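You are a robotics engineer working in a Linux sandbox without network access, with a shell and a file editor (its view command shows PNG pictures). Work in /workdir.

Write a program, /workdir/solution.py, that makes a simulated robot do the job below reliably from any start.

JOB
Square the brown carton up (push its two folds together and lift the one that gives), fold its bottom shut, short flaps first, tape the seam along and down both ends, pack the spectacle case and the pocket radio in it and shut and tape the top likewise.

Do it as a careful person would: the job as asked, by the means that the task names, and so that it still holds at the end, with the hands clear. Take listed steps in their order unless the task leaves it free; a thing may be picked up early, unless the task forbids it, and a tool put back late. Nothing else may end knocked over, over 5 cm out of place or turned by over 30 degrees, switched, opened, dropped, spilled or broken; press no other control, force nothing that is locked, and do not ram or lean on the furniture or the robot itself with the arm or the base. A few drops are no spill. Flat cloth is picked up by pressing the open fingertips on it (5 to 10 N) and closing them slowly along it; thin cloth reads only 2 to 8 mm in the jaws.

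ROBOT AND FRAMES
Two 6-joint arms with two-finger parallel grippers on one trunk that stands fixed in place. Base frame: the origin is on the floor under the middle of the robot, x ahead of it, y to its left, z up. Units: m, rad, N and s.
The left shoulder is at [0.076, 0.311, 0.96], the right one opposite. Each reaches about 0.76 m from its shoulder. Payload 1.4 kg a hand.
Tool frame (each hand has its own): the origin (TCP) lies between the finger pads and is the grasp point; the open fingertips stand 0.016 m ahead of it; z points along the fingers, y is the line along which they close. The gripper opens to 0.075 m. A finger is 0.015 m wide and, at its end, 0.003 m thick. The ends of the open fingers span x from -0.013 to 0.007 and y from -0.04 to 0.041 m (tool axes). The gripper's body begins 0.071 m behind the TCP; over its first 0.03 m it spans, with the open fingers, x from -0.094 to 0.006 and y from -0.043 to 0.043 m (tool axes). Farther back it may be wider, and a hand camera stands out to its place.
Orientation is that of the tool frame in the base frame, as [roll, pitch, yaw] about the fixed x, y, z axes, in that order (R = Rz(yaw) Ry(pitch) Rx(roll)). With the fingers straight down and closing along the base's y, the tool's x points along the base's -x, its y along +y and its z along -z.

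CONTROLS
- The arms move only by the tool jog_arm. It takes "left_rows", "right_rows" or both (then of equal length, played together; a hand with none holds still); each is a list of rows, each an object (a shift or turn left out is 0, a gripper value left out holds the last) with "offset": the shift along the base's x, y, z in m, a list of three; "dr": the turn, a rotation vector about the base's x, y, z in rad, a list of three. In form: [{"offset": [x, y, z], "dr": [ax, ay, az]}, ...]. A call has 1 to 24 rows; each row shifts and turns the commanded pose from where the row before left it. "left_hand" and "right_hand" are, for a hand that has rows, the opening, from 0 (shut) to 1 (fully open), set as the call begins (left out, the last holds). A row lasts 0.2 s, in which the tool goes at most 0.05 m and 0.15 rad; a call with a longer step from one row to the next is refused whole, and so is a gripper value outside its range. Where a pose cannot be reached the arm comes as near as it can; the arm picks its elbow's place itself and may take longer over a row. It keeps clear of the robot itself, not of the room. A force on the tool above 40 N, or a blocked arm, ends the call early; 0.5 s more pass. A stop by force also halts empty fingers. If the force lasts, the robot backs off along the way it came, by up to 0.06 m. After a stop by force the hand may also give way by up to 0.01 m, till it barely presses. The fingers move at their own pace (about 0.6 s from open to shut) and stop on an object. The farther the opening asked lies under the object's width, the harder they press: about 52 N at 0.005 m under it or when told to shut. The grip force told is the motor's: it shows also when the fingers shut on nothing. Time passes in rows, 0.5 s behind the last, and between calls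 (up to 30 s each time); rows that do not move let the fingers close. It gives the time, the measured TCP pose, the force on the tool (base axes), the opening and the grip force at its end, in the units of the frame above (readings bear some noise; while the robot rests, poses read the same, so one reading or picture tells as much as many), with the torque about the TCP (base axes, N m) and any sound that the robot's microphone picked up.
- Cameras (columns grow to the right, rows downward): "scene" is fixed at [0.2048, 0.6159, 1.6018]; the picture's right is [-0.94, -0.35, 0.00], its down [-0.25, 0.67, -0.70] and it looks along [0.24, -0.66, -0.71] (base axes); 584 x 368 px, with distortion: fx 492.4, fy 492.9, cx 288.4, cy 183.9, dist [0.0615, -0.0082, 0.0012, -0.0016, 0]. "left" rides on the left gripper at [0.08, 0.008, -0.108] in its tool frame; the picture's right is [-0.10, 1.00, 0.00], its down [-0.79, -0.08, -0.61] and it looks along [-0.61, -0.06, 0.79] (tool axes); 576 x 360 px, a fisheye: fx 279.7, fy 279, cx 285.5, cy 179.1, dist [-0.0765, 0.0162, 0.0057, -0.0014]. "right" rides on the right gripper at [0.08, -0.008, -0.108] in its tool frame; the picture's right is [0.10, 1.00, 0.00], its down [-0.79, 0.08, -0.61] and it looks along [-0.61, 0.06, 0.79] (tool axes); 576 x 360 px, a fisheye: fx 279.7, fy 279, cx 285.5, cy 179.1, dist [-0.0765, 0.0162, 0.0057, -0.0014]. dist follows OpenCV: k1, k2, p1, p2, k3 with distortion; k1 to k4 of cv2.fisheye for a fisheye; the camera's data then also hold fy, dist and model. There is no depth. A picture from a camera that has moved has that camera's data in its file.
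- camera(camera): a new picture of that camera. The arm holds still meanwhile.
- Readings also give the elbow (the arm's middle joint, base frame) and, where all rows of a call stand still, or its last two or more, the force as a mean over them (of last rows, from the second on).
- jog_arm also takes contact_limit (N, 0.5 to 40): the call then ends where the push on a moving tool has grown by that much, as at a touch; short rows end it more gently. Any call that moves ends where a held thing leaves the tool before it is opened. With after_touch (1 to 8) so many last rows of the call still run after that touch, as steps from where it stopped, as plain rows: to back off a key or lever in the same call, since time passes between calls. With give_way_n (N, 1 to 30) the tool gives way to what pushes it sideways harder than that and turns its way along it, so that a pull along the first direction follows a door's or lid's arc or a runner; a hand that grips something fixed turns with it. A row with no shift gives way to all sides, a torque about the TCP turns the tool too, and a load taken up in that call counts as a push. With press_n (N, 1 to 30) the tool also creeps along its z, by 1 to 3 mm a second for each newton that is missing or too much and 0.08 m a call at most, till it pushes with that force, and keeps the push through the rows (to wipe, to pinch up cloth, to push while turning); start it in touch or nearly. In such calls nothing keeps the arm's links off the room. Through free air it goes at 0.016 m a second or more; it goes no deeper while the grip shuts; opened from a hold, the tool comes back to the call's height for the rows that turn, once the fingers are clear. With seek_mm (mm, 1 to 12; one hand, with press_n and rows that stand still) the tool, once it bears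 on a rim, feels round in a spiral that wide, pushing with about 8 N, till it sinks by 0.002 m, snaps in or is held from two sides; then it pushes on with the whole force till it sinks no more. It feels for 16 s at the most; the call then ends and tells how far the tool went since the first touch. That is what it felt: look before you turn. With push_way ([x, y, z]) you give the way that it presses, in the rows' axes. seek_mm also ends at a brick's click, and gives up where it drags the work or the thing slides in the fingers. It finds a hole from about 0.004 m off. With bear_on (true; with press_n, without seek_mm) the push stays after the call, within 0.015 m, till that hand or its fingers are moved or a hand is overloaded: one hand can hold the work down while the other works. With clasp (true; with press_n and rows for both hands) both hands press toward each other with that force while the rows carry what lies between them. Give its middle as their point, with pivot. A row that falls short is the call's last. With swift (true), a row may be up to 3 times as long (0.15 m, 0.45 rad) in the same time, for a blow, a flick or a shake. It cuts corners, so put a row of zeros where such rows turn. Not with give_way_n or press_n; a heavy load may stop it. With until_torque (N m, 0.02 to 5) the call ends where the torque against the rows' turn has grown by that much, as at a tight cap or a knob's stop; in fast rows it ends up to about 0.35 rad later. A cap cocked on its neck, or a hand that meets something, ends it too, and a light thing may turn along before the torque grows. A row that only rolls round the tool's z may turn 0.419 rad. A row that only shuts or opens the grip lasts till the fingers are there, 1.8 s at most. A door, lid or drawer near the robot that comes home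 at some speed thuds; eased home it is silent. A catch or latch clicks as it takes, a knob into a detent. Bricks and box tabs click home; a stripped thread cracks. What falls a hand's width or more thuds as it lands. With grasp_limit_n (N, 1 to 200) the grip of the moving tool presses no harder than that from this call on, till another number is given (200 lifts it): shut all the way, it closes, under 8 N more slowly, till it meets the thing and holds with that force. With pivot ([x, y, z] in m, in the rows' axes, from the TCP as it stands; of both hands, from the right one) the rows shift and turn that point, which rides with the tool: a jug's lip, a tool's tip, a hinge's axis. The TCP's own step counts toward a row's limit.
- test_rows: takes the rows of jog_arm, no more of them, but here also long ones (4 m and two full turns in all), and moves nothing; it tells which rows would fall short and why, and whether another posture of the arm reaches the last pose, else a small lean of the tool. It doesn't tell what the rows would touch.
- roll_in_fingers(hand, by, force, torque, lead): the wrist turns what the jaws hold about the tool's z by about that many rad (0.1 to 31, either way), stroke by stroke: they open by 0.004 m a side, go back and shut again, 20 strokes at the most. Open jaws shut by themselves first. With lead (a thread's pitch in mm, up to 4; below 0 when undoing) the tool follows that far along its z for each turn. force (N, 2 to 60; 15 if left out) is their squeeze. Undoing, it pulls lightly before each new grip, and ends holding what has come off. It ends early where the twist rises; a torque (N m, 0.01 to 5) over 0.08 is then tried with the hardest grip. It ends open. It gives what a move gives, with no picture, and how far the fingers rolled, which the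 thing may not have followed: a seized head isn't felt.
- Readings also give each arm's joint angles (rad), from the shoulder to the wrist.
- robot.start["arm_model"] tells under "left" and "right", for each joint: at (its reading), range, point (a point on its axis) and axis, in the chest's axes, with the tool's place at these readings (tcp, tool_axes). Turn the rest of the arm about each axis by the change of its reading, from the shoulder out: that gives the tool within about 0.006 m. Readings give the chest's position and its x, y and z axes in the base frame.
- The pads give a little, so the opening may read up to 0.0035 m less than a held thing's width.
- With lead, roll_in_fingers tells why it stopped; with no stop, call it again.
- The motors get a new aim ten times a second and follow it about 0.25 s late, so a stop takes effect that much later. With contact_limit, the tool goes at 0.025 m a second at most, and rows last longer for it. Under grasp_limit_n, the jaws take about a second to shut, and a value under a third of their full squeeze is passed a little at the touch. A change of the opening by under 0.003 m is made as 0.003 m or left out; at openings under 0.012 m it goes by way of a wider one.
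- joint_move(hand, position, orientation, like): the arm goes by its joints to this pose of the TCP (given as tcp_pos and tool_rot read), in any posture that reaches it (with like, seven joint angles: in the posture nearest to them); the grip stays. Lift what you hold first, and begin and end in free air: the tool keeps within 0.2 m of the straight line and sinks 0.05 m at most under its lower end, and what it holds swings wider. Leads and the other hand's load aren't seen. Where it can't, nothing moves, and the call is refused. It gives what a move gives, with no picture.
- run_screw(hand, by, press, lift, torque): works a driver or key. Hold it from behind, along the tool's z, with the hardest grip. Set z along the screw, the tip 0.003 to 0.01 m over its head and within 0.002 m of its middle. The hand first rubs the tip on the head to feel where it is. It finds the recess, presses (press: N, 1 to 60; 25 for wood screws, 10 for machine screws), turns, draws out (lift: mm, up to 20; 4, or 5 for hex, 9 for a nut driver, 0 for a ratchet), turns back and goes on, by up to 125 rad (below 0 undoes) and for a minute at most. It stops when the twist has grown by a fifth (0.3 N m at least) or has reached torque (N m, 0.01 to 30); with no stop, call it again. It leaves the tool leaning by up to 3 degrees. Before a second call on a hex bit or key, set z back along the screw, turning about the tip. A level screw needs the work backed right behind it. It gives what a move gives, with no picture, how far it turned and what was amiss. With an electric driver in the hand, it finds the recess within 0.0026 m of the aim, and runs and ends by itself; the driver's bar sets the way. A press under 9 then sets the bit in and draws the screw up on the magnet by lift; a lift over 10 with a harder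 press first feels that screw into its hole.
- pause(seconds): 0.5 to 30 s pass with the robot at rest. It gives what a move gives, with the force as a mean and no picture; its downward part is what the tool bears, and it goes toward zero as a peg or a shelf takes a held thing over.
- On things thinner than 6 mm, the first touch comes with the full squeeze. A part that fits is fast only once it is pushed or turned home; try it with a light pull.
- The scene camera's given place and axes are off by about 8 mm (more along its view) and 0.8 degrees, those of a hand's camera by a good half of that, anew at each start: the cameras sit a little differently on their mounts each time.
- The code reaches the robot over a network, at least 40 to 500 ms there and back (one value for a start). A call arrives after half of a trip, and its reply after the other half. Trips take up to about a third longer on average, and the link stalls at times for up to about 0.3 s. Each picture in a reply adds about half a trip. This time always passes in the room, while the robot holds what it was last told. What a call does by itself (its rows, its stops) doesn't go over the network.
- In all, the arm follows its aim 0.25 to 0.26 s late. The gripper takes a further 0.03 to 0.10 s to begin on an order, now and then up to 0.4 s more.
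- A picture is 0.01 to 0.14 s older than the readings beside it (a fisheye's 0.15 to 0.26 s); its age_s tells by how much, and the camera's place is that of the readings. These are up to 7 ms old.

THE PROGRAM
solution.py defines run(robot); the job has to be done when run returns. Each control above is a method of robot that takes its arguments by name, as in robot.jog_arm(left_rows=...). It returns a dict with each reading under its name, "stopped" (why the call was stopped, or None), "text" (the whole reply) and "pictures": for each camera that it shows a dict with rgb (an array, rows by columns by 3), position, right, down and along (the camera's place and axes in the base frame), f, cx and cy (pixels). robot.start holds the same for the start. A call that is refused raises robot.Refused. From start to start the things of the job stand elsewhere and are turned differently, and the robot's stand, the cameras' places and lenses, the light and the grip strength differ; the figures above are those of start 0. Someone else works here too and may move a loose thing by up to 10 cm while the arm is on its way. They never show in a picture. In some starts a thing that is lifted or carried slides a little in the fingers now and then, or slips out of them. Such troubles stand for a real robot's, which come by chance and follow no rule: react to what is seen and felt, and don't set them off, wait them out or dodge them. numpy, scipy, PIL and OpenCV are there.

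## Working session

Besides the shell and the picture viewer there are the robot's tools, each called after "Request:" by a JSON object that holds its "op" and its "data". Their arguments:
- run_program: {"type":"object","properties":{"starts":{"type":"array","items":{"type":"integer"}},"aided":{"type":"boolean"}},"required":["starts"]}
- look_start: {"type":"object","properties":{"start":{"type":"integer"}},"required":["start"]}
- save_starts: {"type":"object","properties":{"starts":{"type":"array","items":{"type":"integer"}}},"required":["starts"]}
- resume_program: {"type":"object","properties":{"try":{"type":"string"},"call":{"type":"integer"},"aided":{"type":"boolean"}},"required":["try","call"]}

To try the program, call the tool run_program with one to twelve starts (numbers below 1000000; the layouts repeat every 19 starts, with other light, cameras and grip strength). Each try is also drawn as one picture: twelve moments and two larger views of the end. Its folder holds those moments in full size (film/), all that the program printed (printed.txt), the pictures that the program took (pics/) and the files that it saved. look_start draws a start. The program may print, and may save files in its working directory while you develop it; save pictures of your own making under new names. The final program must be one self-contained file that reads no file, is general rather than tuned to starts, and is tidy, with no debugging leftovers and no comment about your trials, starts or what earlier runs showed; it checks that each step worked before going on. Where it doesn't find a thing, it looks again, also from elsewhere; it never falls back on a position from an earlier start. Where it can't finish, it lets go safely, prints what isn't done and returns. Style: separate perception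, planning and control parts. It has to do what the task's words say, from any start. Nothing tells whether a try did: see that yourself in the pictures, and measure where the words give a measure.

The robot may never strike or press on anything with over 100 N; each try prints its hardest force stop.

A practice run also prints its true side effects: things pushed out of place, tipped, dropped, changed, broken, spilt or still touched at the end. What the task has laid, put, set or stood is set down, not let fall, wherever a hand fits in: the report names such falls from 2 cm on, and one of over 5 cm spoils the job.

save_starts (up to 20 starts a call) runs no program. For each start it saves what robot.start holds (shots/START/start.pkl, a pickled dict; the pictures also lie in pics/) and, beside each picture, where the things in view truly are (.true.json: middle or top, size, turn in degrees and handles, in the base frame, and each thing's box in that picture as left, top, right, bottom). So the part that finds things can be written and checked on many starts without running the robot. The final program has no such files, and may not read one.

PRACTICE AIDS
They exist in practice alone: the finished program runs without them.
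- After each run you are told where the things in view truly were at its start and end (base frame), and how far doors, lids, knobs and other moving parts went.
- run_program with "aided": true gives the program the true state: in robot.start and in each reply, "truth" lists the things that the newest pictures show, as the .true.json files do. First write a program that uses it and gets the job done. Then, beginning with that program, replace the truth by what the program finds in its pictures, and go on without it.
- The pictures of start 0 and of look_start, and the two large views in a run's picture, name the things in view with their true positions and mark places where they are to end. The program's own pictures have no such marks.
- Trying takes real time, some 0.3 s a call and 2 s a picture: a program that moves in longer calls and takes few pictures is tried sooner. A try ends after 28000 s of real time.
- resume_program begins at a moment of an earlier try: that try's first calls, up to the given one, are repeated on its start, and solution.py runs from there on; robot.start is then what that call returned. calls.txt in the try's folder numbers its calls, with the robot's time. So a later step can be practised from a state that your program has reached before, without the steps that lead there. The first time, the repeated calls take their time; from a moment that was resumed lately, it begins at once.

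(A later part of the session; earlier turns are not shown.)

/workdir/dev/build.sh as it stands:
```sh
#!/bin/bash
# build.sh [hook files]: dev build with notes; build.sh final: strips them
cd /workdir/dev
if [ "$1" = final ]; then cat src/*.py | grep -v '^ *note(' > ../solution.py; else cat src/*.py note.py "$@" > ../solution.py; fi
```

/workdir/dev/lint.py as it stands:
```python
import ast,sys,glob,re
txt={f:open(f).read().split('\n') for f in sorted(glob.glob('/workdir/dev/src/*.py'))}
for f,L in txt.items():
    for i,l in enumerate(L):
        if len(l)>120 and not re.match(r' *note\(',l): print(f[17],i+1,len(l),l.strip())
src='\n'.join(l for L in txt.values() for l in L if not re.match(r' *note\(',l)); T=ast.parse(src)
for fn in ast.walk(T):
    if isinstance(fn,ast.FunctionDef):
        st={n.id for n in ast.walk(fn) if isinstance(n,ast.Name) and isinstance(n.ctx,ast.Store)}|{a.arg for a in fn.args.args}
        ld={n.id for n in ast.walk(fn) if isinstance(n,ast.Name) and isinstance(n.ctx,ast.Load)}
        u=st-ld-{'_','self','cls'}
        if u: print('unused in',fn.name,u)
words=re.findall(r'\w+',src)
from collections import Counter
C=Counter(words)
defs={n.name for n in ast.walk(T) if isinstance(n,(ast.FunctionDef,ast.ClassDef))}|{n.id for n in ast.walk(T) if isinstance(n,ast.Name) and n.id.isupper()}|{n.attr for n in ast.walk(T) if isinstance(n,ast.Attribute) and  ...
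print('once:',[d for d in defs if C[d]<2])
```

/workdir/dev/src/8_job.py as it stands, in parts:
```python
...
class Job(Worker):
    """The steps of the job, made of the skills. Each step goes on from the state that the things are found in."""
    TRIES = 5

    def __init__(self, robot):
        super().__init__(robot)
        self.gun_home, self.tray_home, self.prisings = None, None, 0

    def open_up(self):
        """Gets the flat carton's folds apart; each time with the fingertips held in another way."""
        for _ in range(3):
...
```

View /tmp/a.png

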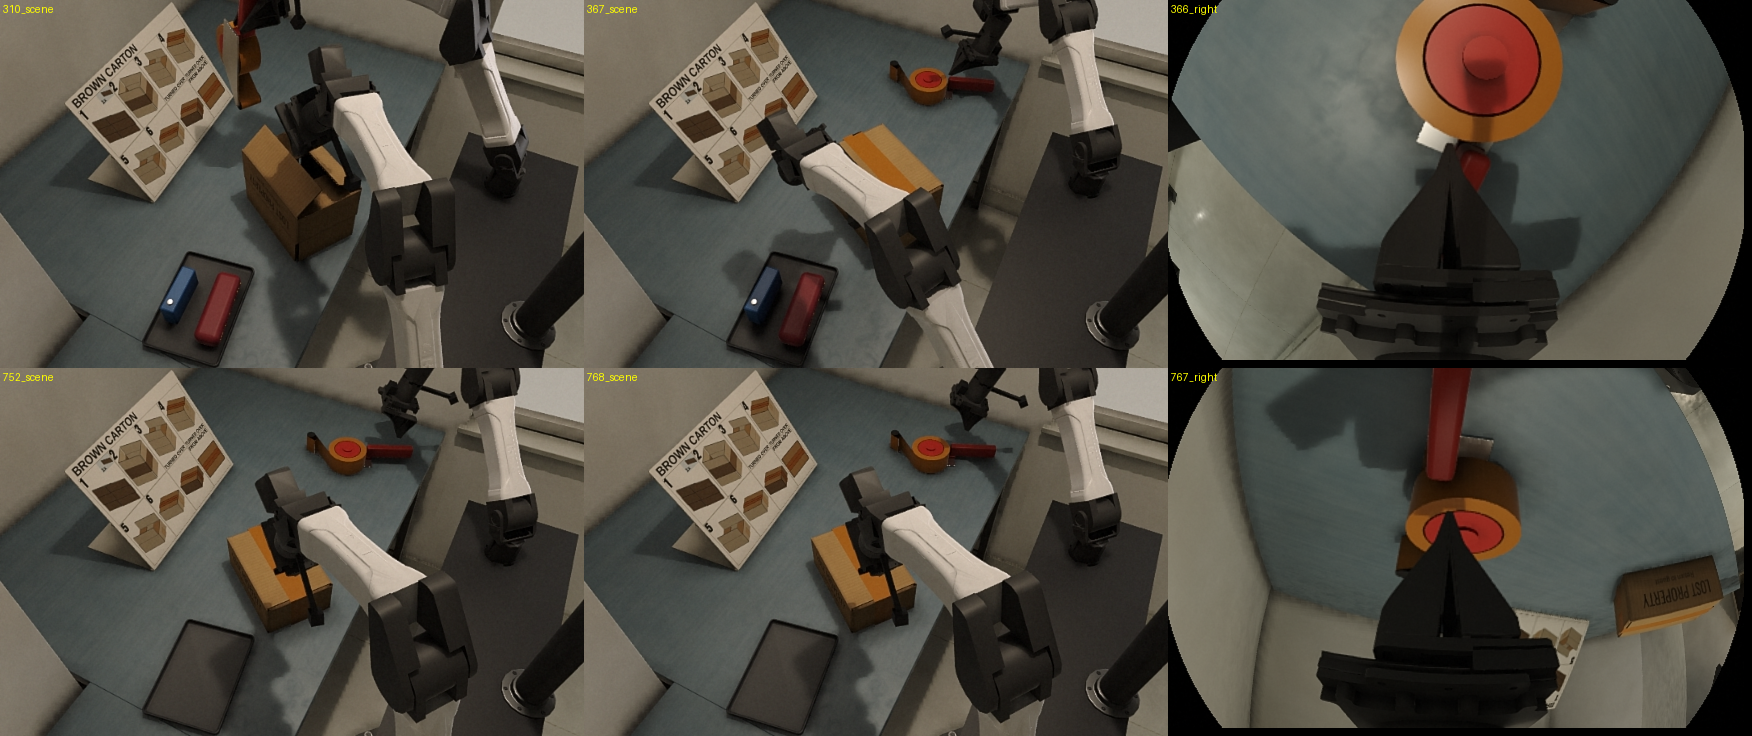

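```bash
cd /workdir; sed -i 's/^    TRIES = 5$/    TRIES = 6/' dev/src/8_job.py; dev/build.sh final; python dev/lint.py; cp solution.py dev/final_4.py; diff dev/final_3.py dev/final_4.py
```

```text
unused in force {'share'}
once: []
1322,1323c1322
<     @property
<     def force(self):
---
>     def force(self, share):
1352c1351,1352
<     The hands turn with it, and keep its lower edge just off the table even if it trails them.
---
>     The hands lift it with a light squeeze and turn it with a firm one. They keep its lower edge just off the table
>     even if it trails them.
1354c1354,1357
<     apart, force, stops = END, 12.0, (0.02, 0.04, 0.06, *np.linspace(0, 1, 9)[1:])
---
>     apart, stops = END, (0.02, 0.04, 0.06, *np.linspace(0, 1, 9)[1:])
> 
>     def force(self, share):
>         return np.interp(share, [0.06, 0.125], [8.0, 12.0])
2318c2321
<             along, push = clasping.along(share), 0.0 if off else clasping.force
---
>             along, push = clasping.along(share), 0.0 if off else clasping.force(share)
2651c2654
<     TRIES = 5
---
>     TRIES = 6
```

Request:
{"op": "run_program", "data": {"starts": [1036,1037,1038,1039,1040,1041,1042,1043,1044,1045,1053,1050]}}

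```text
start 1036: the program ran to its end; ended at 1160 s after 706 calls; force stops 0; side effects: none; picture: runs/130_start1036/film.png
truly, at the start (base frame, m): brown carton middle [0.413, -0.128, 0.737], turned -108.0 degrees; spectacle case middle [0.457, 0.122, 0.757], turned 118.0 degrees; brown carton inside top [0.375, -0.116, 0.813], turned -108.0 degrees; pocket radio middle [0.42, 0.196, 0.77], turned -156.0 degrees; brown carton back bottom flap middle [0.288, -0.245, 0.746], turned to 0.0 degrees (shut 90.0, open 0.0); brown carton back wall middle [0.368, -0.27, 0.746], turned to 178.0 degrees (shut 90.0, open 0.0); brown carton front bottom flap middle [0.333, -0.102, 0.737], turned to 0.0 degrees (shut 90.0, open 0.0); brown carton right bottom flap middle [0.281, -0.28, 0.739], turned to -0.0 degrees (shut 90.0, open 0.0); brown carton right wall middle [0.357, -0.304, 0.739], turned to 2.0 degrees (shut 90.0, open 0.0); brown carton left bottom flap middle [0.347, -0.07, 0.743], turned to 0.0 degrees (shut 90.0, open 0.0); brown carton left wall middle [0.424, -0.094, 0.743], turned to 2.0 degrees (shut 90.0, open 0.0); brown carton back top flap middle [0.447, -0.296, 0.746], turned to 0.0 degrees (shut 90.0, open 0.0); brown carton front top flap middle [0.493, -0.153, 0.737], turned to 0.0 degrees (shut 90.0, open 0.0); brown carton right top flap middle [0.433, -0.328, 0.739], turned to -0.0 degrees (shut 90.0, open 0.0); brown carton left top flap middle [0.5, -0.118, 0.743], turned to 0.0 degrees (shut 90.0, open 0.0); red tape gun middle [0.469, -0.496, 0.764], turned 22.0 degrees
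truly, at the end (base frame, m): brown carton middle [0.546, -0.018, 0.782], turned -38.0 degrees; brown carton back top flap middle [0.472, -0.107, 0.828], turned to 90.3 degrees (shut 90.0, open 0.0); brown carton back wall middle [0.448, -0.137, 0.782], turned to 88.8 degrees (shut 90.0, open 0.0); brown carton left top flap middle [0.438, -0.032, 0.818], turned to 98.9 degrees (shut 90.0, open 0.0); brown carton right top flap middle [0.556, -0.122, 0.824], turned to 90.0 degrees (shut 90.0, open 0.0); brown carton left wall middle [0.409, -0.008, 0.782], turned to 91.2 degrees (shut 90.0, open 0.0); brown carton front top flap middle [0.522, -0.048, 0.828], turned to 90.3 degrees (shut 90.0, open 0.0); brown carton back bottom flap middle [0.472, -0.107, 0.737], turned to 90.0 degrees (shut 90.0, open 0.0); brown carton right wall middle [0.585, -0.146, 0.782], turned to 91.2 degrees (shut 90.0, open 0.0); red tape gun middle [0.472, -0.494, 0.764], turned 22.0 degrees; lost property tray middle [0.439, 0.162, 0.742], turned 115.0 degrees
truly, parts that move: brown carton back bottom flap turns from 90 (shut) to 0 (open) degrees: 0 at the start, -8.4 to 90.3 on the way, 90 at the end; brown carton back wall turns from 90 (shut) to 0 (open) degrees: 178 at the start, 45 to 178 on the way, 88.8 at the end; brown carton front bottom flap turns from 90 (shut) to 0 (open) degrees: 0 at the start, -2 to 90.5 on the way, 90 at the end; brown carton right bottom flap turns from 90 (shut) to 0 (open) degrees: -0 at the start, -0.1 to 160.9 on the way, 89.7 at the end; brown carton right wall turns from 90 (shut) to 0 (open) degrees: 2 at the start, 2 to 135 on the way, 91.2 at the end; brown carton left bottom flap turns from 90 (shut) to 0 (open) degrees: 0 at the start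, 0 to 160.7 on the way, 89.7 at the end; brown carton left wall turns from 90 (shut) to 0 (open) degrees: 2 at the start, 2 to 135 on the way, 91.2 at the end; brown carton back top flap turns from 90 (shut) to 0 (open) degrees: 0 at the start, -0.8 to 90.3 on the way, 90.3 at the end
Trouble: stopped in row 3 (left hand): the held thing left the tool; the commanded pose is now the measured one.
The carton is packed and taped.

start 1037: the program ran to its end; ended at 1325 s after 711 calls; force stops 0; side effects: none; picture: runs/130_start1037/film.png
truly, at the start (base frame, m): brown carton middle [0.494, -0.051, 0.737], turned -87.0 degrees; spectacle case middle [0.577, 0.24, 0.757], turned 114.0 degrees; brown carton inside top [0.455, -0.053, 0.813], turned -87.0 degrees; pocket radio middle [0.546, 0.316, 0.77], turned -160.0 degrees; brown carton front bottom flap middle [0.411, -0.055, 0.737], turned to 0.0 degrees (shut 90.0, open 0.0); brown carton back bottom flap middle [0.418, -0.205, 0.746], turned to 0.0 degrees (shut 90.0, open 0.0); brown carton left bottom flap middle [0.413, -0.02, 0.743], turned to 0.0 degrees (shut 90.0, open 0.0); brown carton back wall middle [0.502, -0.201, 0.746], turned to 178.0 degrees (shut 90.0, open 0.0); brown carton left wall middle [0.493, -0.016, 0.743], turned to 2.0 degrees (shut 90.0, open 0.0); brown carton front top flap middle [0.578, -0.047, 0.737], turned to 0.0 degrees (shut 90.0, open 0.0); brown carton left top flap middle [0.572, -0.012, 0.743], turned to 0.0 degrees (shut 90.0, open 0.0); brown carton back top flap middle [0.586, -0.197, 0.746], turned to 0.0 degrees (shut 90.0, open 0.0); lost property tray middle [0.562, 0.277, 0.742], turned 112.0 degrees
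truly, at the end (base frame, m): brown carton middle [0.545, -0.025, 0.782], turned -37.0 degrees; brown carton left top flap middle [0.439, -0.042, 0.818], turned to 98.8 degrees (shut 90.0, open 0.0); brown carton back top flap middle [0.475, -0.117, 0.828], turned to 90.2 degrees (shut 90.0, open 0.0); brown carton left wall middle [0.408, -0.019, 0.782], turned to 90.4 degrees (shut 90.0, open 0.0); brown carton back wall middle [0.452, -0.147, 0.782], turned to 89.6 degrees (shut 90.0, open 0.0); brown carton front top flap middle [0.522, -0.055, 0.828], turned to 90.2 degrees (shut 90.0, open 0.0); lost property tray middle [0.563, 0.276, 0.742], turned 112.0 degrees
truly, parts that move: brown carton front bottom flap turns from 90 (shut) to 0 (open) degrees: 0 at the start, -1.7 to 90.5 on the way, 90 at the end; brown carton back bottom flap turns from 90 (shut) to 0 (open) degrees: 0 at the start, -9 to 90.1 on the way, 90 at the end; brown carton left bottom flap turns from 90 (shut) to 0 (open) degrees: 0 at the start, 0 to 159.5 on the way, 89.7 at the end; brown carton back wall turns from 90 (shut) to 0 (open) degrees: 178 at the start, 45 to 178 on the way, 89.6 at the end; brown carton left wall turns from 90 (shut) to 0 (open) degrees: 2 at the start, 2 to 135 on the way, 90.4 at the end; brown carton front top flap turns from 90 (shut) to 0 (open) degrees: 0 at the start, -7 to 90.2 on the way, 90.2 at the end; brown carton left top flap turns from 90 (shut) to 0 (open) degrees: 0 at the start, 0 to 163 on the way, 98.8 at the end; brown carton back top flap turns from 90 (shut) to 0 (open) degrees: 0 at the start, -1.7 to 90.3 on the way, 90.2 at the end
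The carton is packed and taped.

start 1038: the program ran to its end; ended at 1238 s after 756 calls; force stops 0; side effects: none; picture: runs/130_start1038/film.png
truly, at the start (base frame, m): brown carton middle [0.532, -0.202, 0.737], turned -92.0 degrees; spectacle case middle [0.5, 0.057, 0.757], turned 117.0 degrees; brown carton inside top [0.492, -0.2, 0.813], turned -92.0 degrees; pocket radio middle [0.465, 0.131, 0.77], turned -157.0 degrees; brown carton left bottom flap middle [0.454, -0.163, 0.743], turned to 0.0 degrees (shut 90.0, open 0.0); brown carton front bottom flap middle [0.448, -0.198, 0.737], turned to 0.0 degrees (shut 90.0, open 0.0); brown carton back bottom flap middle [0.442, -0.348, 0.746], turned to 0.0 degrees (shut 90.0, open 0.0); brown carton left wall middle [0.533, -0.167, 0.743], turned to 2.0 degrees (shut 90.0, open 0.0); brown carton back wall middle [0.526, -0.351, 0.746], turned to 178.0 degrees (shut 90.0, open 0.0); brown carton left top flap middle [0.613, -0.17, 0.743], turned to 0.0 degrees (shut 90.0, open 0.0); brown carton front top flap middle [0.616, -0.205, 0.737], turned to 0.0 degrees (shut 90.0, open 0.0); lost property tray middle [0.483, 0.093, 0.742], turned 115.0 degrees
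truly, at the end (base frame, m): brown carton middle [0.581, -0.099, 0.782], turned -65.0 degrees; brown carton back top flap middle [0.475, -0.145, 0.828], turned to 90.3 degrees (shut 90.0, open 0.0); brown carton back wall middle [0.44, -0.161, 0.782], turned to 89.4 degrees (shut 90.0, open 0.0); brown carton left top flap middle [0.479, -0.063, 0.819], turned to 97.9 degrees (shut 90.0, open 0.0); brown carton right top flap middle [0.542, -0.197, 0.824], turned to 90.0 degrees (shut 90.0, open 0.0); brown carton front top flap middle [0.546, -0.115, 0.828], turned to 90.3 degrees (shut 90.0, open 0.0); brown carton left wall middle [0.464, -0.028, 0.782], turned to 90.6 degrees (shut 90.0, open 0.0)
truly, parts that move: brown carton left bottom flap turns from 90 (shut) to 0 (open) degrees: 0 at the start, 0 to 158.3 on the way, 89.7 at the end; brown carton front bottom flap turns from 90 (shut) to 0 (open) degrees: 0 at the start, -1.9 to 90.5 on the way, 90 at the end; brown carton back bottom flap turns from 90 (shut) to 0 (open) degrees: 0 at the start, -8.9 to 90.2 on the way, 90 at the end; brown carton left wall turns from 90 (shut) to 0 (open) degrees: 2 at the start, 2 to 135 on the way, 90.6 at the end; brown carton back wall turns from 90 (shut) to 0 (open) degrees: 178 at the start, 45 to 178 on the way, 89.4 at the end; brown carton left top flap turns from 90 (shut) to 0 (open) degrees: 0 at the start, 0 to 162.5 on the way, 97.9 at the end; brown carton front top flap turns from 90 (shut) to 0 (open) degrees: 0 at the start, -7.2 to 90.3 on the way, 90.3 at the end; brown carton back top flap turns from 90 (shut) to 0 (open) degrees: 0 at the start, -0.5 to 90.3 on the way, 90.3 at the end
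The carton is packed and taped.

start 1039: the program ran to its end; ended at 1354 s after 767 calls; force stops 0; side effects: none; picture: runs/130_start1039/film.png
truly, at the start (base frame, m): brown carton middle [0.472, -0.227, 0.737], turned -106.0 degrees; spectacle case middle [0.483, 0.152, 0.757], turned -154.0 degrees; brown carton inside top [0.434, -0.216, 0.813], turned -106.0 degrees; pocket radio middle [0.408, 0.119, 0.77], turned -68.0 degrees; brown carton front bottom flap middle [0.391, -0.204, 0.737], turned to 0.0 degrees (shut 90.0, open 0.0); brown carton left bottom flap middle [0.405, -0.171, 0.743], turned to 0.0 degrees (shut 90.0, open 0.0); brown carton back bottom flap middle [0.35, -0.348, 0.746], turned to 0.0 degrees (shut 90.0, open 0.0); brown carton right bottom flap middle [0.344, -0.382, 0.739], turned to -0.0 degrees (shut 90.0, open 0.0); brown carton left wall middle [0.482, -0.193, 0.743], turned to 2.0 degrees (shut 90.0, open 0.0); brown carton back wall middle [0.43, -0.371, 0.746], turned to 178.0 degrees (shut 90.0, open 0.0); brown carton front top flap middle [0.552, -0.25, 0.737], turned to 0.0 degrees (shut 90.0, open 0.0); brown carton left top flap middle [0.558, -0.215, 0.743], turned to 0.0 degrees (shut 90.0, open 0.0); brown carton back top flap middle [0.511, -0.394, 0.746], turned to 0.0 degrees (shut 90.0, open 0.0); lost property tray middle [0.446, 0.136, 0.742], turned -156.0 degrees
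truly, at the end (base frame, m): brown carton middle [0.582, -0.058, 0.782], turned -68.0 degrees; brown carton back top flap middle [0.475, -0.101, 0.828], turned to 90.3 degrees (shut 90.0, open 0.0); brown carton back wall middle [0.44, -0.116, 0.782], turned to 89.7 degrees (shut 90.0, open 0.0); brown carton right top flap middle [0.539, -0.155, 0.824], turned to 90.0 degrees (shut 90.0, open 0.0); brown carton right wall middle [0.553, -0.191, 0.782], turned to 90.3 degrees (shut 90.0, open 0.0); brown carton left top flap middle [0.482, -0.019, 0.819], turned to 98.5 degrees (shut 90.0, open 0.0); brown carton front top flap middle [0.547, -0.073, 0.828], turned to 90.3 degrees (shut 90.0, open 0.0); brown carton left wall middle [0.468, 0.016, 0.782], turned to 90.3 degrees (shut 90.0, open 0.0); brown carton left bottom flap middle [0.483, -0.019, 0.74], turned to 89.7 degrees (shut 90.0, open 0.0); lost property tray middle [0.458, 0.15, 0.742], turned -155.0 degrees
truly, parts that move: brown carton front bottom flap turns from 90 (shut) to 0 (open) degrees: 0 at the start, -2.1 to 90.5 on the way, 90 at the end; brown carton left bottom flap turns from 90 (shut) to 0 (open) degrees: 0 at the start, 0 to 160.2 on the way, 89.7 at the end; brown carton back bottom flap turns from 90 (shut) to 0 (open) degrees: 0 at the start, -10.3 to 90.4 on the way, 90 at the end; brown carton right bottom flap turns from 90 (shut) to 0 (open) degrees: -0 at the start, -0 to 157 on the way, 89.7 at the end; brown carton left wall turns from 90 (shut) to 0 (open) degrees: 2 at the start, 2 to 135 on the way, 90.3 at the end; brown carton back wall turns from 90 (shut) to 0 (open) degrees: 178 at the start, 45 to 178 on the way, 89.7 at the end; brown carton front top flap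 turns from 90 (shut) to 0 (open) degrees: 0 at the start, -9.9 to 90.3 on the way, 90.3 at the end; brown carton left top flap turns from 90 (shut) to 0 (open) degrees: 0 at the start, 0 to 162.8 on the way, 98.5 at the end
The carton is packed and taped.

start 1040: the program crashed; ended at 787 s after 456 calls; force stops 0; side effects: found tray was pushed out of place; picture: runs/130_start1040/film.png
truly, at the start (base frame, m): brown carton middle [0.472, -0.085, 0.737], turned -77.0 degrees; spectacle case middle [0.486, 0.201, 0.757], turned -89.0 degrees; brown carton inside top [0.433, -0.094, 0.813], turned -77.0 degrees; pocket radio middle [0.484, 0.119, 0.77], turned -3.0 degrees; brown carton left bottom flap middle [0.386, -0.069, 0.743], turned to 0.0 degrees (shut 90.0, open 0.0); brown carton front bottom flap middle [0.39, -0.104, 0.737], turned to 0.0 degrees (shut 90.0, open 0.0); brown carton back bottom flap middle [0.423, -0.25, 0.746], turned to 0.0 degrees (shut 90.0, open 0.0); brown carton left wall middle [0.464, -0.051, 0.743], turned to 2.0 degrees (shut 90.0, open 0.0); brown carton back wall middle [0.505, -0.232, 0.746], turned to 178.0 degrees (shut 90.0, open 0.0); brown carton left top flap middle [0.542, -0.034, 0.743], turned to 0.0 degrees (shut 90.0, open 0.0); brown carton front top flap middle [0.554, -0.067, 0.737], turned to 0.0 degrees (shut 90.0, open 0.0); brown carton back top flap middle [0.587, -0.213, 0.746], turned to 0.0 degrees (shut 90.0, open 0.0); lost property tray middle [0.485, 0.161, 0.742], turned -91.0 degrees
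truly, at the end (base frame, m): brown carton middle [0.489, -0.069, 0.782], turned -55.0 degrees; spectacle case middle [0.469, -0.127, 0.76], turned -142.0 degrees; brown carton inside top [0.426, -0.113, 0.743], turned -55.0 degrees; pocket radio middle [0.485, 0.185, 0.77], turned -1.0 degrees; brown carton right wall middle [0.493, -0.207, 0.782], turned to 87.4 degrees (shut 90.0, open 0.0); brown carton right top flap middle [0.493, -0.207, 0.862], turned to -0.0 degrees (shut 90.0, open 0.0); brown carton right bottom flap middle [0.469, -0.177, 0.741], turned to 89.9 degrees (shut 90.0, open 0.0); brown carton front top flap middle [0.489, -0.069, 0.866], turned to -0.4 degrees (shut 90.0, open 0.0); brown carton back wall middle [0.367, -0.163, 0.782], turned to 92.6 degrees (shut 90.0, open 0.0); brown carton front bottom flap middle [0.457, -0.091, 0.737], turned to 90.2 degrees (shut 90.0, open 0.0); brown carton back bottom flap middle [0.398, -0.141, 0.737], turned to 90.2 degrees (shut 90.0, open 0.0); brown carton back top flap middle [0.367, -0.163, 0.866], turned to 0.3 degrees (shut 90.0, open 0.0); brown carton left bottom flap middle [0.386, -0.055, 0.741], turned to 89.9 degrees (shut 90.0, open 0.0); brown carton left wall middle [0.363, -0.025, 0.782], turned to 87.4 degrees (shut 90.0, open 0.0); brown carton left top flap middle [0.363, -0.026, 0.862], turned to 1.2 degrees (shut 90.0, open 0.0); lost property tray middle [0.485, 0.227, 0.742], turned -89.0 degrees
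truly, parts that move: brown carton left bottom flap turns from 90 (shut) to 0 (open) degrees: 0 at the start, 0 to 157 on the way, 89.9 at the end; brown carton front bottom flap turns from 90 (shut) to 0 (open) degrees: 0 at the start, -1.1 to 90.5 on the way, 90.2 at the end; brown carton back bottom flap turns from 90 (shut) to 0 (open) degrees: 0 at the start, -9.9 to 90.3 on the way, 90.2 at the end; brown carton left wall turns from 90 (shut) to 0 (open) degrees: 2 at the start, 2 to 135 on the way, 87.4 at the end; brown carton back wall turns from 90 (shut) to 0 (open) degrees: 178 at the start, 45 to 178 on the way, 92.6 at the end; brown carton left top flap turns from 90 (shut) to 0 (open) degrees: 0 at the start, 0 to 3.2 on the way, 1.2 at the end; brown carton front top flap turns from 90 (shut) to 0 (open) degrees: 0 at the start, -8 to 2.6 on the way, -0.4 at the end; brown carton back top flap turns from 90 (shut) to 0 (open) degrees: 0 at the start, -0.8 to 0.7 on the way, 0.3 at the end
Trouble: a pose was out of reach.
Traceback (most recent call last):
  File "solution.py", line 2875, in run
    if not job.persist(step):
           ~~~~~~~~~~~^^^^^^
  File "solution.py", line 2859, in persist
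    step()
    ~~~~^^
  File "solution.py", line 2843, in <lambda>
    ('packing the spectacle case', lambda: self.pack(Case.name)),
                                           ~~~~~~~~~^^^^^^^^^^^
  File "solution.py", line 2818, in pack
    item = self.berth(name)
  File "solution.py", line 2800, in berth
    item = self.inspect(name)
  File "solution.py", line 2133, in inspect
    thing, carton = self.world.things[name], self.world.carton
                    ~~~~~~~~~~~~~~~~~^^^^^^
KeyError: 'spectacle case'

start 1041: the program ran to its end; ended at 1203 s after 755 calls; force stops 0; side effects: none; picture: runs/130_start1041/film.png
truly, at the start (base frame, m): brown carton middle [0.526, -0.253, 0.737], turned -84.0 degrees; spectacle case middle [0.528, 0.08, 0.757], turned -45.0 degrees; brown carton inside top [0.487, -0.257, 0.813], turned -84.0 degrees; pocket radio middle [0.584, 0.021, 0.77], turned 41.0 degrees; brown carton front bottom flap middle [0.443, -0.261, 0.737], turned to 0.0 degrees (shut 90.0, open 0.0); brown carton left bottom flap middle [0.443, -0.226, 0.743], turned to 0.0 degrees (shut 90.0, open 0.0); brown carton back bottom flap middle [0.458, -0.41, 0.746], turned to 0.0 degrees (shut 90.0, open 0.0); brown carton left wall middle [0.522, -0.218, 0.743], turned to 2.0 degrees (shut 90.0, open 0.0); brown carton back wall middle [0.541, -0.402, 0.746], turned to 178.0 degrees (shut 90.0, open 0.0); brown carton left top flap middle [0.602, -0.21, 0.743], turned to 0.0 degrees (shut 90.0, open 0.0); brown carton front top flap middle [0.609, -0.244, 0.737], turned to 0.0 degrees (shut 90.0, open 0.0); brown carton back top flap middle [0.624, -0.394, 0.746], turned to 0.0 degrees (shut 90.0, open 0.0)
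truly, at the end (base frame, m): brown carton middle [0.503, -0.07, 0.782], turned -46.0 degrees; brown carton back top flap middle [0.419, -0.149, 0.828], turned to 89.8 degrees (shut 90.0, open 0.0); brown carton back wall middle [0.391, -0.175, 0.782], turned to 89.7 degrees (shut 90.0, open 0.0); brown carton right top flap middle [0.498, -0.176, 0.824], turned to 89.7 degrees (shut 90.0, open 0.0); brown carton left top flap middle [0.396, -0.069, 0.818], turned to 99.1 degrees (shut 90.0, open 0.0); brown carton front top flap middle [0.475, -0.096, 0.828], turned to 90.0 degrees (shut 90.0, open 0.0); brown carton left wall middle [0.37, -0.041, 0.782], turned to 90.3 degrees (shut 90.0, open 0.0)
truly, parts that move: brown carton front bottom flap turns from 90 (shut) to 0 (open) degrees: 0 at the start, -2.3 to 90.4 on the way, 90 at the end; brown carton left bottom flap turns from 90 (shut) to 0 (open) degrees: 0 at the start, 0 to 157.2 on the way, 89.7 at the end; brown carton back bottom flap turns from 90 (shut) to 0 (open) degrees: 0 at the start, -9.7 to 90.5 on the way, 90 at the end; brown carton left wall turns from 90 (shut) to 0 (open) degrees: 2 at the start, 2 to 135 on the way, 90.3 at the end; brown carton back wall turns from 90 (shut) to 0 (open) degrees: 178 at the start, 45 to 178 on the way, 89.7 at the end; brown carton left top flap turns from 90 (shut) to 0 (open) degrees: 0 at the start, 0 to 163.8 on the way, 99.1 at the end; brown carton front top flap turns from 90 (shut) to 0 (open) degrees: 0 at the start, -7.5 to 90 on the way, 90 at the end; brown carton back top flap turns from 90 (shut) to 0 (open) degrees: 0 at the start, -1.9 to 89.9 on the way, 89.8 at the end
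The carton is packed and taped.

start 1042: the program ran to its end; ended at 1183 s after 751 calls; force stops 0; side effects: none; picture: runs/130_start1042/film.png
truly, at the start (base frame, m): brown carton middle [0.479, -0.096, 0.737], turned -99.0 degrees; spectacle case middle [0.522, 0.183, 0.757], turned 2.0 degrees; brown carton inside top [0.44, -0.09, 0.813], turned -99.0 degrees; pocket radio middle [0.604, 0.184, 0.77], turned 88.0 degrees; brown carton front bottom flap middle [0.397, -0.084, 0.737], turned to 0.0 degrees (shut 90.0, open 0.0); brown carton left bottom flap middle [0.406, -0.049, 0.743], turned to 0.0 degrees (shut 90.0, open 0.0); brown carton back bottom flap middle [0.374, -0.232, 0.746], turned to 0.0 degrees (shut 90.0, open 0.0); brown carton left wall middle [0.485, -0.062, 0.743], turned to 2.0 degrees (shut 90.0, open 0.0); brown carton right bottom flap middle [0.372, -0.267, 0.739], turned to -0.0 degrees (shut 90.0, open 0.0); brown carton back wall middle [0.457, -0.244, 0.746], turned to 178.0 degrees (shut 90.0, open 0.0); brown carton right wall middle [0.451, -0.279, 0.739], turned to 2.0 degrees (shut 90.0, open 0.0); brown carton left top flap middle [0.564, -0.074, 0.743], turned to 0.0 degrees (shut 90.0, open 0.0); brown carton front top flap middle [0.562, -0.109, 0.737], turned to 0.0 degrees (shut 90.0, open 0.0); brown carton back top flap middle [0.54, -0.257, 0.746], turned to 0.0 degrees (shut 90.0, open 0.0); lost property tray middle [0.562, 0.184, 0.742], turned 0.0 degrees
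truly, at the end (base frame, m): brown carton middle [0.538, -0.028, 0.782], turned -37.0 degrees; brown carton left top flap middle [0.431, -0.044, 0.819], turned to 97.5 degrees (shut 90.0, open 0.0); brown carton back top flap middle [0.465, -0.118, 0.828], turned to 90.3 degrees (shut 90.0, open 0.0); brown carton left wall middle [0.401, -0.02, 0.782], turned to 91.0 degrees (shut 90.0, open 0.0); brown carton back wall middle [0.442, -0.148, 0.782], turned to 89.0 degrees (shut 90.0, open 0.0); brown carton front top flap middle [0.515, -0.058, 0.828], turned to 90.3 degrees (shut 90.0, open 0.0); brown carton right top flap middle [0.549, -0.132, 0.824], turned to 90.0 degrees (shut 90.0, open 0.0); brown carton front bottom flap middle [0.515, -0.058, 0.737], turned to 90.0 degrees (shut 90.0, open 0.0); brown carton right wall middle [0.579, -0.156, 0.782], turned to 91.0 degrees (shut 90.0, open 0.0)
truly, parts that move: brown carton front bottom flap turns from 90 (shut) to 0 (open) degrees: 0 at the start, -1.4 to 90.5 on the way, 90 at the end; brown carton left bottom flap turns from 90 (shut) to 0 (open) degrees: 0 at the start, 0 to 161.3 on the way, 89.7 at the end; brown carton back bottom flap turns from 90 (shut) to 0 (open) degrees: 0 at the start, -10 to 90.4 on the way, 90 at the end; brown carton left wall turns from 90 (shut) to 0 (open) degrees: 2 at the start, 2 to 135 on the way, 91 at the end; brown carton right bottom flap turns from 90 (shut) to 0 (open) degrees: -0 at the start, -0 to 159.4 on the way, 89.7 at the end; brown carton back wall turns from 90 (shut) to 0 (open) degrees: 178 at the start, 45 to 178 on the way, 89 at the end; brown carton right wall turns from 90 (shut) to 0 (open) degrees: 2 at the start, 2 to 135 on the way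, 91 at the end; brown carton left top flap turns from 90 (shut) to 0 (open) degrees: 0 at the start, 0 to 161.5 on the way, 97.5 at the end
The carton is packed and taped.

start 1043: the program ran to its end; ended at 1370 s after 766 calls; force stops 0; side effects: none; picture: runs/130_start1043/film.png
truly, at the start (base frame, m): brown carton middle [0.473, -0.094, 0.737], turned -69.0 degrees; spectacle case middle [0.558, 0.113, 0.757], turned 104.0 degrees; brown carton inside top [0.436, -0.108, 0.813], turned -69.0 degrees; pocket radio middle [0.54, 0.193, 0.77], turned -169.0 degrees; red tape gun middle [0.511, -0.548, 0.764], turned 6.0 degrees; brown carton right bottom flap middle [0.465, -0.295, 0.739], turned to -0.0 degrees (shut 90.0, open 0.0); brown carton back bottom flap middle [0.449, -0.264, 0.746], turned to 0.0 degrees (shut 90.0, open 0.0); brown carton right wall middle [0.54, -0.267, 0.739], turned to 2.0 degrees (shut 90.0, open 0.0); brown carton back wall middle [0.527, -0.234, 0.746], turned to 178.0 degrees (shut 90.0, open 0.0); brown carton front bottom flap middle [0.395, -0.124, 0.737], turned to 0.0 degrees (shut 90.0, open 0.0)
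truly, at the end (base frame, m): brown carton middle [0.574, -0.054, 0.782], turned -58.0 degrees; red tape gun middle [0.515, -0.55, 0.764], turned 7.0 degrees; brown carton back wall middle [0.443, -0.134, 0.782], turned to 89.8 degrees (shut 90.0, open 0.0); brown carton back top flap middle [0.476, -0.114, 0.828], turned to 90.2 degrees (shut 90.0, open 0.0)
truly, parts that move: brown carton right bottom flap turns from 90 (shut) to 0 (open) degrees: -0 at the start, -0.1 to 155.8 on the way, 89.7 at the end; brown carton back bottom flap turns from 90 (shut) to 0 (open) degrees: 0 at the start, -9.1 to 90.4 on the way, 90 at the end; brown carton right wall turns from 90 (shut) to 0 (open) degrees: 2 at the start, 2 to 135 on the way, 90.2 at the end; brown carton back wall turns from 90 (shut) to 0 (open) degrees: 178 at the start, 45 to 178 on the way, 89.8 at the end; brown carton front bottom flap turns from 90 (shut) to 0 (open) degrees: 0 at the start, -1.7 to 90.5 on the way, 90 at the end; brown carton left bottom flap turns from 90 (shut) to 0 (open) degrees: 0 at the start, 0 to 160.4 on the way, 89.7 at the end; brown carton left wall turns from 90 (shut) to 0 (open) degrees: 2 at the start, 2 to 135 on the way, 90.2 at the end; brown carton left top flap turns from 90 (shut) to 0 (open) degrees: 0 at the start, 0 to 163.5 on the way, 98.1 at the end
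The carton is packed and taped.

start 1044: the program ran to its end; ended at 1026 s after 570 calls; force stops 0; side effects: none; picture: runs/130_start1044/film.png
truly, at the start (base frame, m): brown carton middle [0.462, -0.156, 0.737], turned -77.0 degrees; spectacle case middle [0.451, 0.243, 0.757], turned -69.0 degrees; brown carton inside top [0.424, -0.165, 0.813], turned -77.0 degrees; pocket radio middle [0.477, 0.166, 0.77], turned 17.0 degrees; brown carton front bottom flap middle [0.381, -0.175, 0.737], turned to 0.0 degrees (shut 90.0, open 0.0); brown carton left bottom flap middle [0.377, -0.14, 0.743], turned to 0.0 degrees (shut 90.0, open 0.0); brown carton back bottom flap middle [0.413, -0.321, 0.746], turned to 0.0 degrees (shut 90.0, open 0.0); brown carton left wall middle [0.455, -0.122, 0.743], turned to 2.0 degrees (shut 90.0, open 0.0); brown carton back wall middle [0.495, -0.303, 0.746], turned to 178.0 degrees (shut 90.0, open 0.0); brown carton left top flap middle [0.533, -0.105, 0.743], turned to 0.0 degrees (shut 90.0, open 0.0); brown carton front top flap middle [0.544, -0.138, 0.737], turned to 0.0 degrees (shut 90.0, open 0.0); brown carton back top flap middle [0.577, -0.284, 0.746], turned to 0.0 degrees (shut 90.0, open 0.0); lost property tray middle [0.464, 0.205, 0.742], turned -71.0 degrees
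truly, at the end (base frame, m): brown carton middle [0.695, -0.017, 0.782], turned -62.0 degrees; spectacle case middle [0.451, 0.243, 0.757], turned -69.0 degrees; pocket radio middle [0.477, 0.166, 0.77], turned 17.0 degrees; brown carton back top flap middle [0.563, -0.093, 0.866], turned to 1.5 degrees (shut 90.0, open 0.0); brown carton back wall middle [0.562, -0.094, 0.782], turned to 92.6 degrees (shut 90.0, open 0.0); brown carton left top flap middle [0.583, 0.032, 0.86], turned to 19.8 degrees (shut 90.0, open 0.0); brown carton right top flap middle [0.678, -0.15, 0.862], turned to 7.5 degrees (shut 90.0, open 0.0); lost property tray middle [0.464, 0.205, 0.742], turned -71.0 degrees; brown carton left wall middle [0.576, 0.044, 0.782], turned to 87.4 degrees (shut 90.0, open 0.0); brown carton right wall middle [0.68, -0.154, 0.782], turned to 87.4 degrees (shut 90.0, open 0.0); brown carton right bottom flap middle [0.661, -0.121, 0.744], turned to 95.2 degrees (shut 90.0, open 0.0); brown carton front top flap middle [0.695, -0.017, 0.866], turned to -0.1 degrees (shut 90.0, open 0.0)
truly, parts that move: brown carton front bottom flap turns from 90 (shut) to 0 (open) degrees: 0 at the start, -1 to 90.4 on the way, 90.2 at the end; brown carton left bottom flap turns from 90 (shut) to 0 (open) degrees: 0 at the start, 0 to 154.8 on the way, 90.5 at the end; brown carton back bottom flap turns from 90 (shut) to 0 (open) degrees: 0 at the start, -9 to 90.5 on the way, 90.4 at the end; brown carton left wall turns from 90 (shut) to 0 (open) degrees: 2 at the start, 2 to 135 on the way, 87.4 at the end; brown carton back wall turns from 90 (shut) to 0 (open) degrees: 178 at the start, 45 to 178 on the way, 92.6 at the end; brown carton left top flap turns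 from 90 (shut) to 0 (open) degrees: 0 at the start, 0 to 42.7 on the way, 19.8 at the end; brown carton front top flap turns from 90 (shut) to 0 (open) degrees: 0 at the start, -0.6 to 2.2 on the way, -0.1 at the end; brown carton back top flap turns from 90 (shut) to 0 (open) degrees: 0 at the start, -0.9 to 1.9 on the way, 1.5 at the end
Trouble: the carton does not lie on its side.
Trouble: the carton is not between the fingertips.
Trouble: the carton is not between the fingertips.
Trouble: the flap is not between the fingers.
Trouble: the flap is not between the fingers.
Trouble: the flap is not between the fingers.
Trouble: the flap is not between the fingers.
Trouble: the flap is not between the fingers.
Trouble: the flap is not between the fingers.
Not done: standing it on its bottom; packing the spectacle case; packing the pocket radio; folding the top shut; taping the top; putting the tape gun back; putting the tray back; taking the hands clear.

start 1045: the program ran to its end; ended at 1180 s after 741 calls; force stops 0; side effects: none; picture: runs/130_start1045/film.png
truly, at the start (base frame, m): spectacle case middle [0.456, 0.22, 0.757], turned 0.0 degrees; brown carton inside top [0.486, -0.071, 0.813], turned -121.0 degrees; pocket radio middle [0.538, 0.217, 0.77], turned 86.0 degrees; brown carton right wall middle [0.425, -0.25, 0.739], turned to 2.0 degrees (shut 90.0, open 0.0); brown carton right bottom flap middle [0.357, -0.209, 0.739], turned to -0.0 degrees (shut 90.0, open 0.0); brown carton right top flap middle [0.494, -0.291, 0.739], turned to -0.0 degrees (shut 90.0, open 0.0); red tape gun middle [0.497, -0.593, 0.764], turned -3.0 degrees; brown carton back wall middle [0.443, -0.22, 0.746], turned to 178.0 degrees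 (shut 90.0, open 0.0); brown carton back bottom flap middle [0.371, -0.177, 0.746], turned to 0.0 degrees (shut 90.0, open 0.0); brown carton back top flap middle [0.515, -0.263, 0.746], turned to 0.0 degrees (shut 90.0, open 0.0); lost property tray middle [0.496, 0.218, 0.742], turned -2.0 degrees
truly, at the end (base frame, m): brown carton middle [0.562, -0.022, 0.782], turned -35.0 degrees; red tape gun middle [0.503, -0.596, 0.764], turned -3.0 degrees; brown carton back wall middle [0.471, -0.146, 0.782], turned to 89.3 degrees (shut 90.0, open 0.0); brown carton back top flap middle [0.493, -0.115, 0.828], turned to 90.3 degrees (shut 90.0, open 0.0); lost property tray middle [0.496, 0.218, 0.742], turned -2.0 degrees
truly, parts that move: brown carton right wall turns from 90 (shut) to 0 (open) degrees: 2 at the start, 2 to 134.6 on the way, 90.7 at the end; brown carton right bottom flap turns from 90 (shut) to 0 (open) degrees: -0 at the start, -0 to 165.4 on the way, 89.7 at the end; brown carton right top flap turns from 90 (shut) to 0 (open) degrees: -0 at the start, -0.1 to 107.2 on the way, 90 at the end; brown carton back wall turns from 90 (shut) to 0 (open) degrees: 178 at the start, 45.4 to 178 on the way, 89.3 at the end; brown carton back bottom flap turns from 90 (shut) to 0 (open) degrees: 0 at the start, -9 to 90.6 on the way, 90 at the end; brown carton back top flap turns from 90 (shut) to 0 (open) degrees: 0 at the start, -1 to 90.3 on the way, 90.3 at the end; brown carton left bottom flap turns from 90 (shut) to 0 (open) degrees: 0 at the start, 0 to 160.6 on the way, 89.7 at the end; brown carton front bottom flap turns from 90 (shut) to 0 (open) degrees: 0 at the start, -2 to 90.5 on the way, 90 at the end
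Trouble: stopped in row 9 (right hand): the held thing left the tool; the commanded pose is now the measured one.
The carton is packed and taped.

start 1053: the program ran to its end; ended at 1400 s after 705 calls; force stops 0; side effects: none; picture: runs/130_start1053/film.png
truly, at the start (base frame, m): brown carton middle [0.479, 0.015, 0.737], turned -93.0 degrees; spectacle case middle [0.58, 0.296, 0.757], turned -105.0 degrees; brown carton inside top [0.44, 0.017, 0.813], turned -93.0 degrees; pocket radio middle [0.556, 0.218, 0.77], turned -19.0 degrees; red tape gun middle [0.519, -0.489, 0.764], turned -15.0 degrees; brown carton right bottom flap middle [0.391, -0.166, 0.739], turned to -0.0 degrees (shut 90.0, open 0.0); brown carton back bottom flap middle [0.389, -0.131, 0.746], turned to 0.0 degrees (shut 90.0, open 0.0); brown carton right wall middle [0.471, -0.17, 0.739], turned to 2.0 degrees (shut 90.0, open 0.0); brown carton back wall middle [0.473, -0.135, 0.746], turned to 178.0 degrees (shut 90.0, open 0.0); brown carton back top flap middle [0.556, -0.138, 0.746], turned to 0.0 degrees (shut 90.0, open 0.0)
truly, at the end (base frame, m): brown carton middle [0.552, -0.028, 0.782], turned -36.0 degrees; red tape gun middle [0.523, -0.491, 0.764], turned -15.0 degrees; brown carton back wall middle [0.46, -0.152, 0.782], turned to 89.8 degrees (shut 90.0, open 0.0); brown carton back top flap middle [0.483, -0.121, 0.828], turned to 90.3 degrees (shut 90.0, open 0.0); brown carton right top flap middle [0.565, -0.134, 0.824], turned to 90.0 degrees (shut 90.0, open 0.0); brown carton left top flap middle [0.446, -0.046, 0.818], turned to 98.6 degrees (shut 90.0, open 0.0); brown carton right wall middle [0.596, -0.157,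 0.782], turned to 90.2 degrees (shut 90.0, open 0.0)
truly, parts that move: brown carton right bottom flap turns from 90 (shut) to 0 (open) degrees: -0 at the start, -0.1 to 156.7 on the way, 89.7 at the end; brown carton back bottom flap turns from 90 (shut) to 0 (open) degrees: 0 at the start, -8.9 to 90.4 on the way, 90 at the end; brown carton right wall turns from 90 (shut) to 0 (open) degrees: 2 at the start, 2 to 135 on the way, 90.2 at the end; brown carton back wall turns from 90 (shut) to 0 (open) degrees: 178 at the start, 45 to 178 on the way, 89.8 at the end; brown carton back top flap turns from 90 (shut) to 0 (open) degrees: 0 at the start, -0.9 to 90.3 on the way, 90.3 at the end; brown carton left bottom flap turns from 90 (shut) to 0 (open) degrees: 0 at the start, 0 to 160.5 on the way, 89.7 at the end; brown carton front bottom flap turns from 90 (shut) to 0 (open) degrees: 0 at the start, -1.9 to 90.5 on the way, 90 at the end; brown carton left wall turns from 90 (shut) to 0 (open) degrees: 2 at the start, 2 to 135 on the way, 90.2 at the end
The carton is packed and taped.

start 1050: the program ran to its end; ended at 1292 s after 706 calls; force stops 0; side effects: none; picture: runs/130_start1050/film.png
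truly, at the start (base frame, m): brown carton middle [0.502, 0.021, 0.737], turned -77.0 degrees; spectacle case middle [0.554, 0.228, 0.757], turned 80.0 degrees; brown carton inside top [0.464, 0.012, 0.813], turned -77.0 degrees; pocket radio middle [0.571, 0.308, 0.77], turned 166.0 degrees; red tape gun middle [0.549, -0.502, 0.764], turned 0.0 degrees; brown carton right bottom flap middle [0.466, -0.178, 0.739], turned to -0.0 degrees (shut 90.0, open 0.0); brown carton back bottom flap middle [0.454, -0.144, 0.746], turned to 0.0 degrees (shut 90.0, open 0.0)
truly, at the end (base frame, m): brown carton middle [0.545, -0.017, 0.782], turned -38.0 degrees; red tape gun middle [0.554, -0.503, 0.764], turned 0.0 degrees; brown carton back wall middle [0.45, -0.138, 0.782], turned to 89.8 degrees (shut 90.0, open 0.0); brown carton back top flap middle [0.473, -0.108, 0.828], turned to 90.3 degrees (shut 90.0, open 0.0); brown carton left top flap middle [0.438, -0.032, 0.819], turned to 98.2 degrees (shut 90.0, open 0.0)
truly, parts that move: brown carton right bottom flap turns from 90 (shut) to 0 (open) degrees: -0 at the start, -0.1 to 158.2 on the way, 89.7 at the end; brown carton back bottom flap turns from 90 (shut) to 0 (open) degrees: 0 at the start, -9.1 to 90.5 on the way, 90 at the end; brown carton left bottom flap turns from 90 (shut) to 0 (open) degrees: 0 at the start, 0 to 158.1 on the way, 89.7 at the end; brown carton front bottom flap turns from 90 (shut) to 0 (open) degrees: 0 at the start, -2.6 to 90.5 on the way, 90 at the end; brown carton left wall turns from 90 (shut) to 0 (open) degrees: 2 at the start, 2 to 135 on the way, 90.2 at the end; brown carton left top flap turns from 90 (shut) to 0 (open) degrees: 0 at the start, 0 to 162.2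 on the way, 98.2 at the end; brown carton front top flap turns from 90 (shut) to 0 (open) degrees: 0 at the start, -7.2 to 90.3 on the way, 90.3 at the end; brown carton back wall turns from 90 (shut) to 0 (open) degrees: 178 at the start, 45 to 178 on the way, 89.8 at the end
The carton is packed and taped.
```

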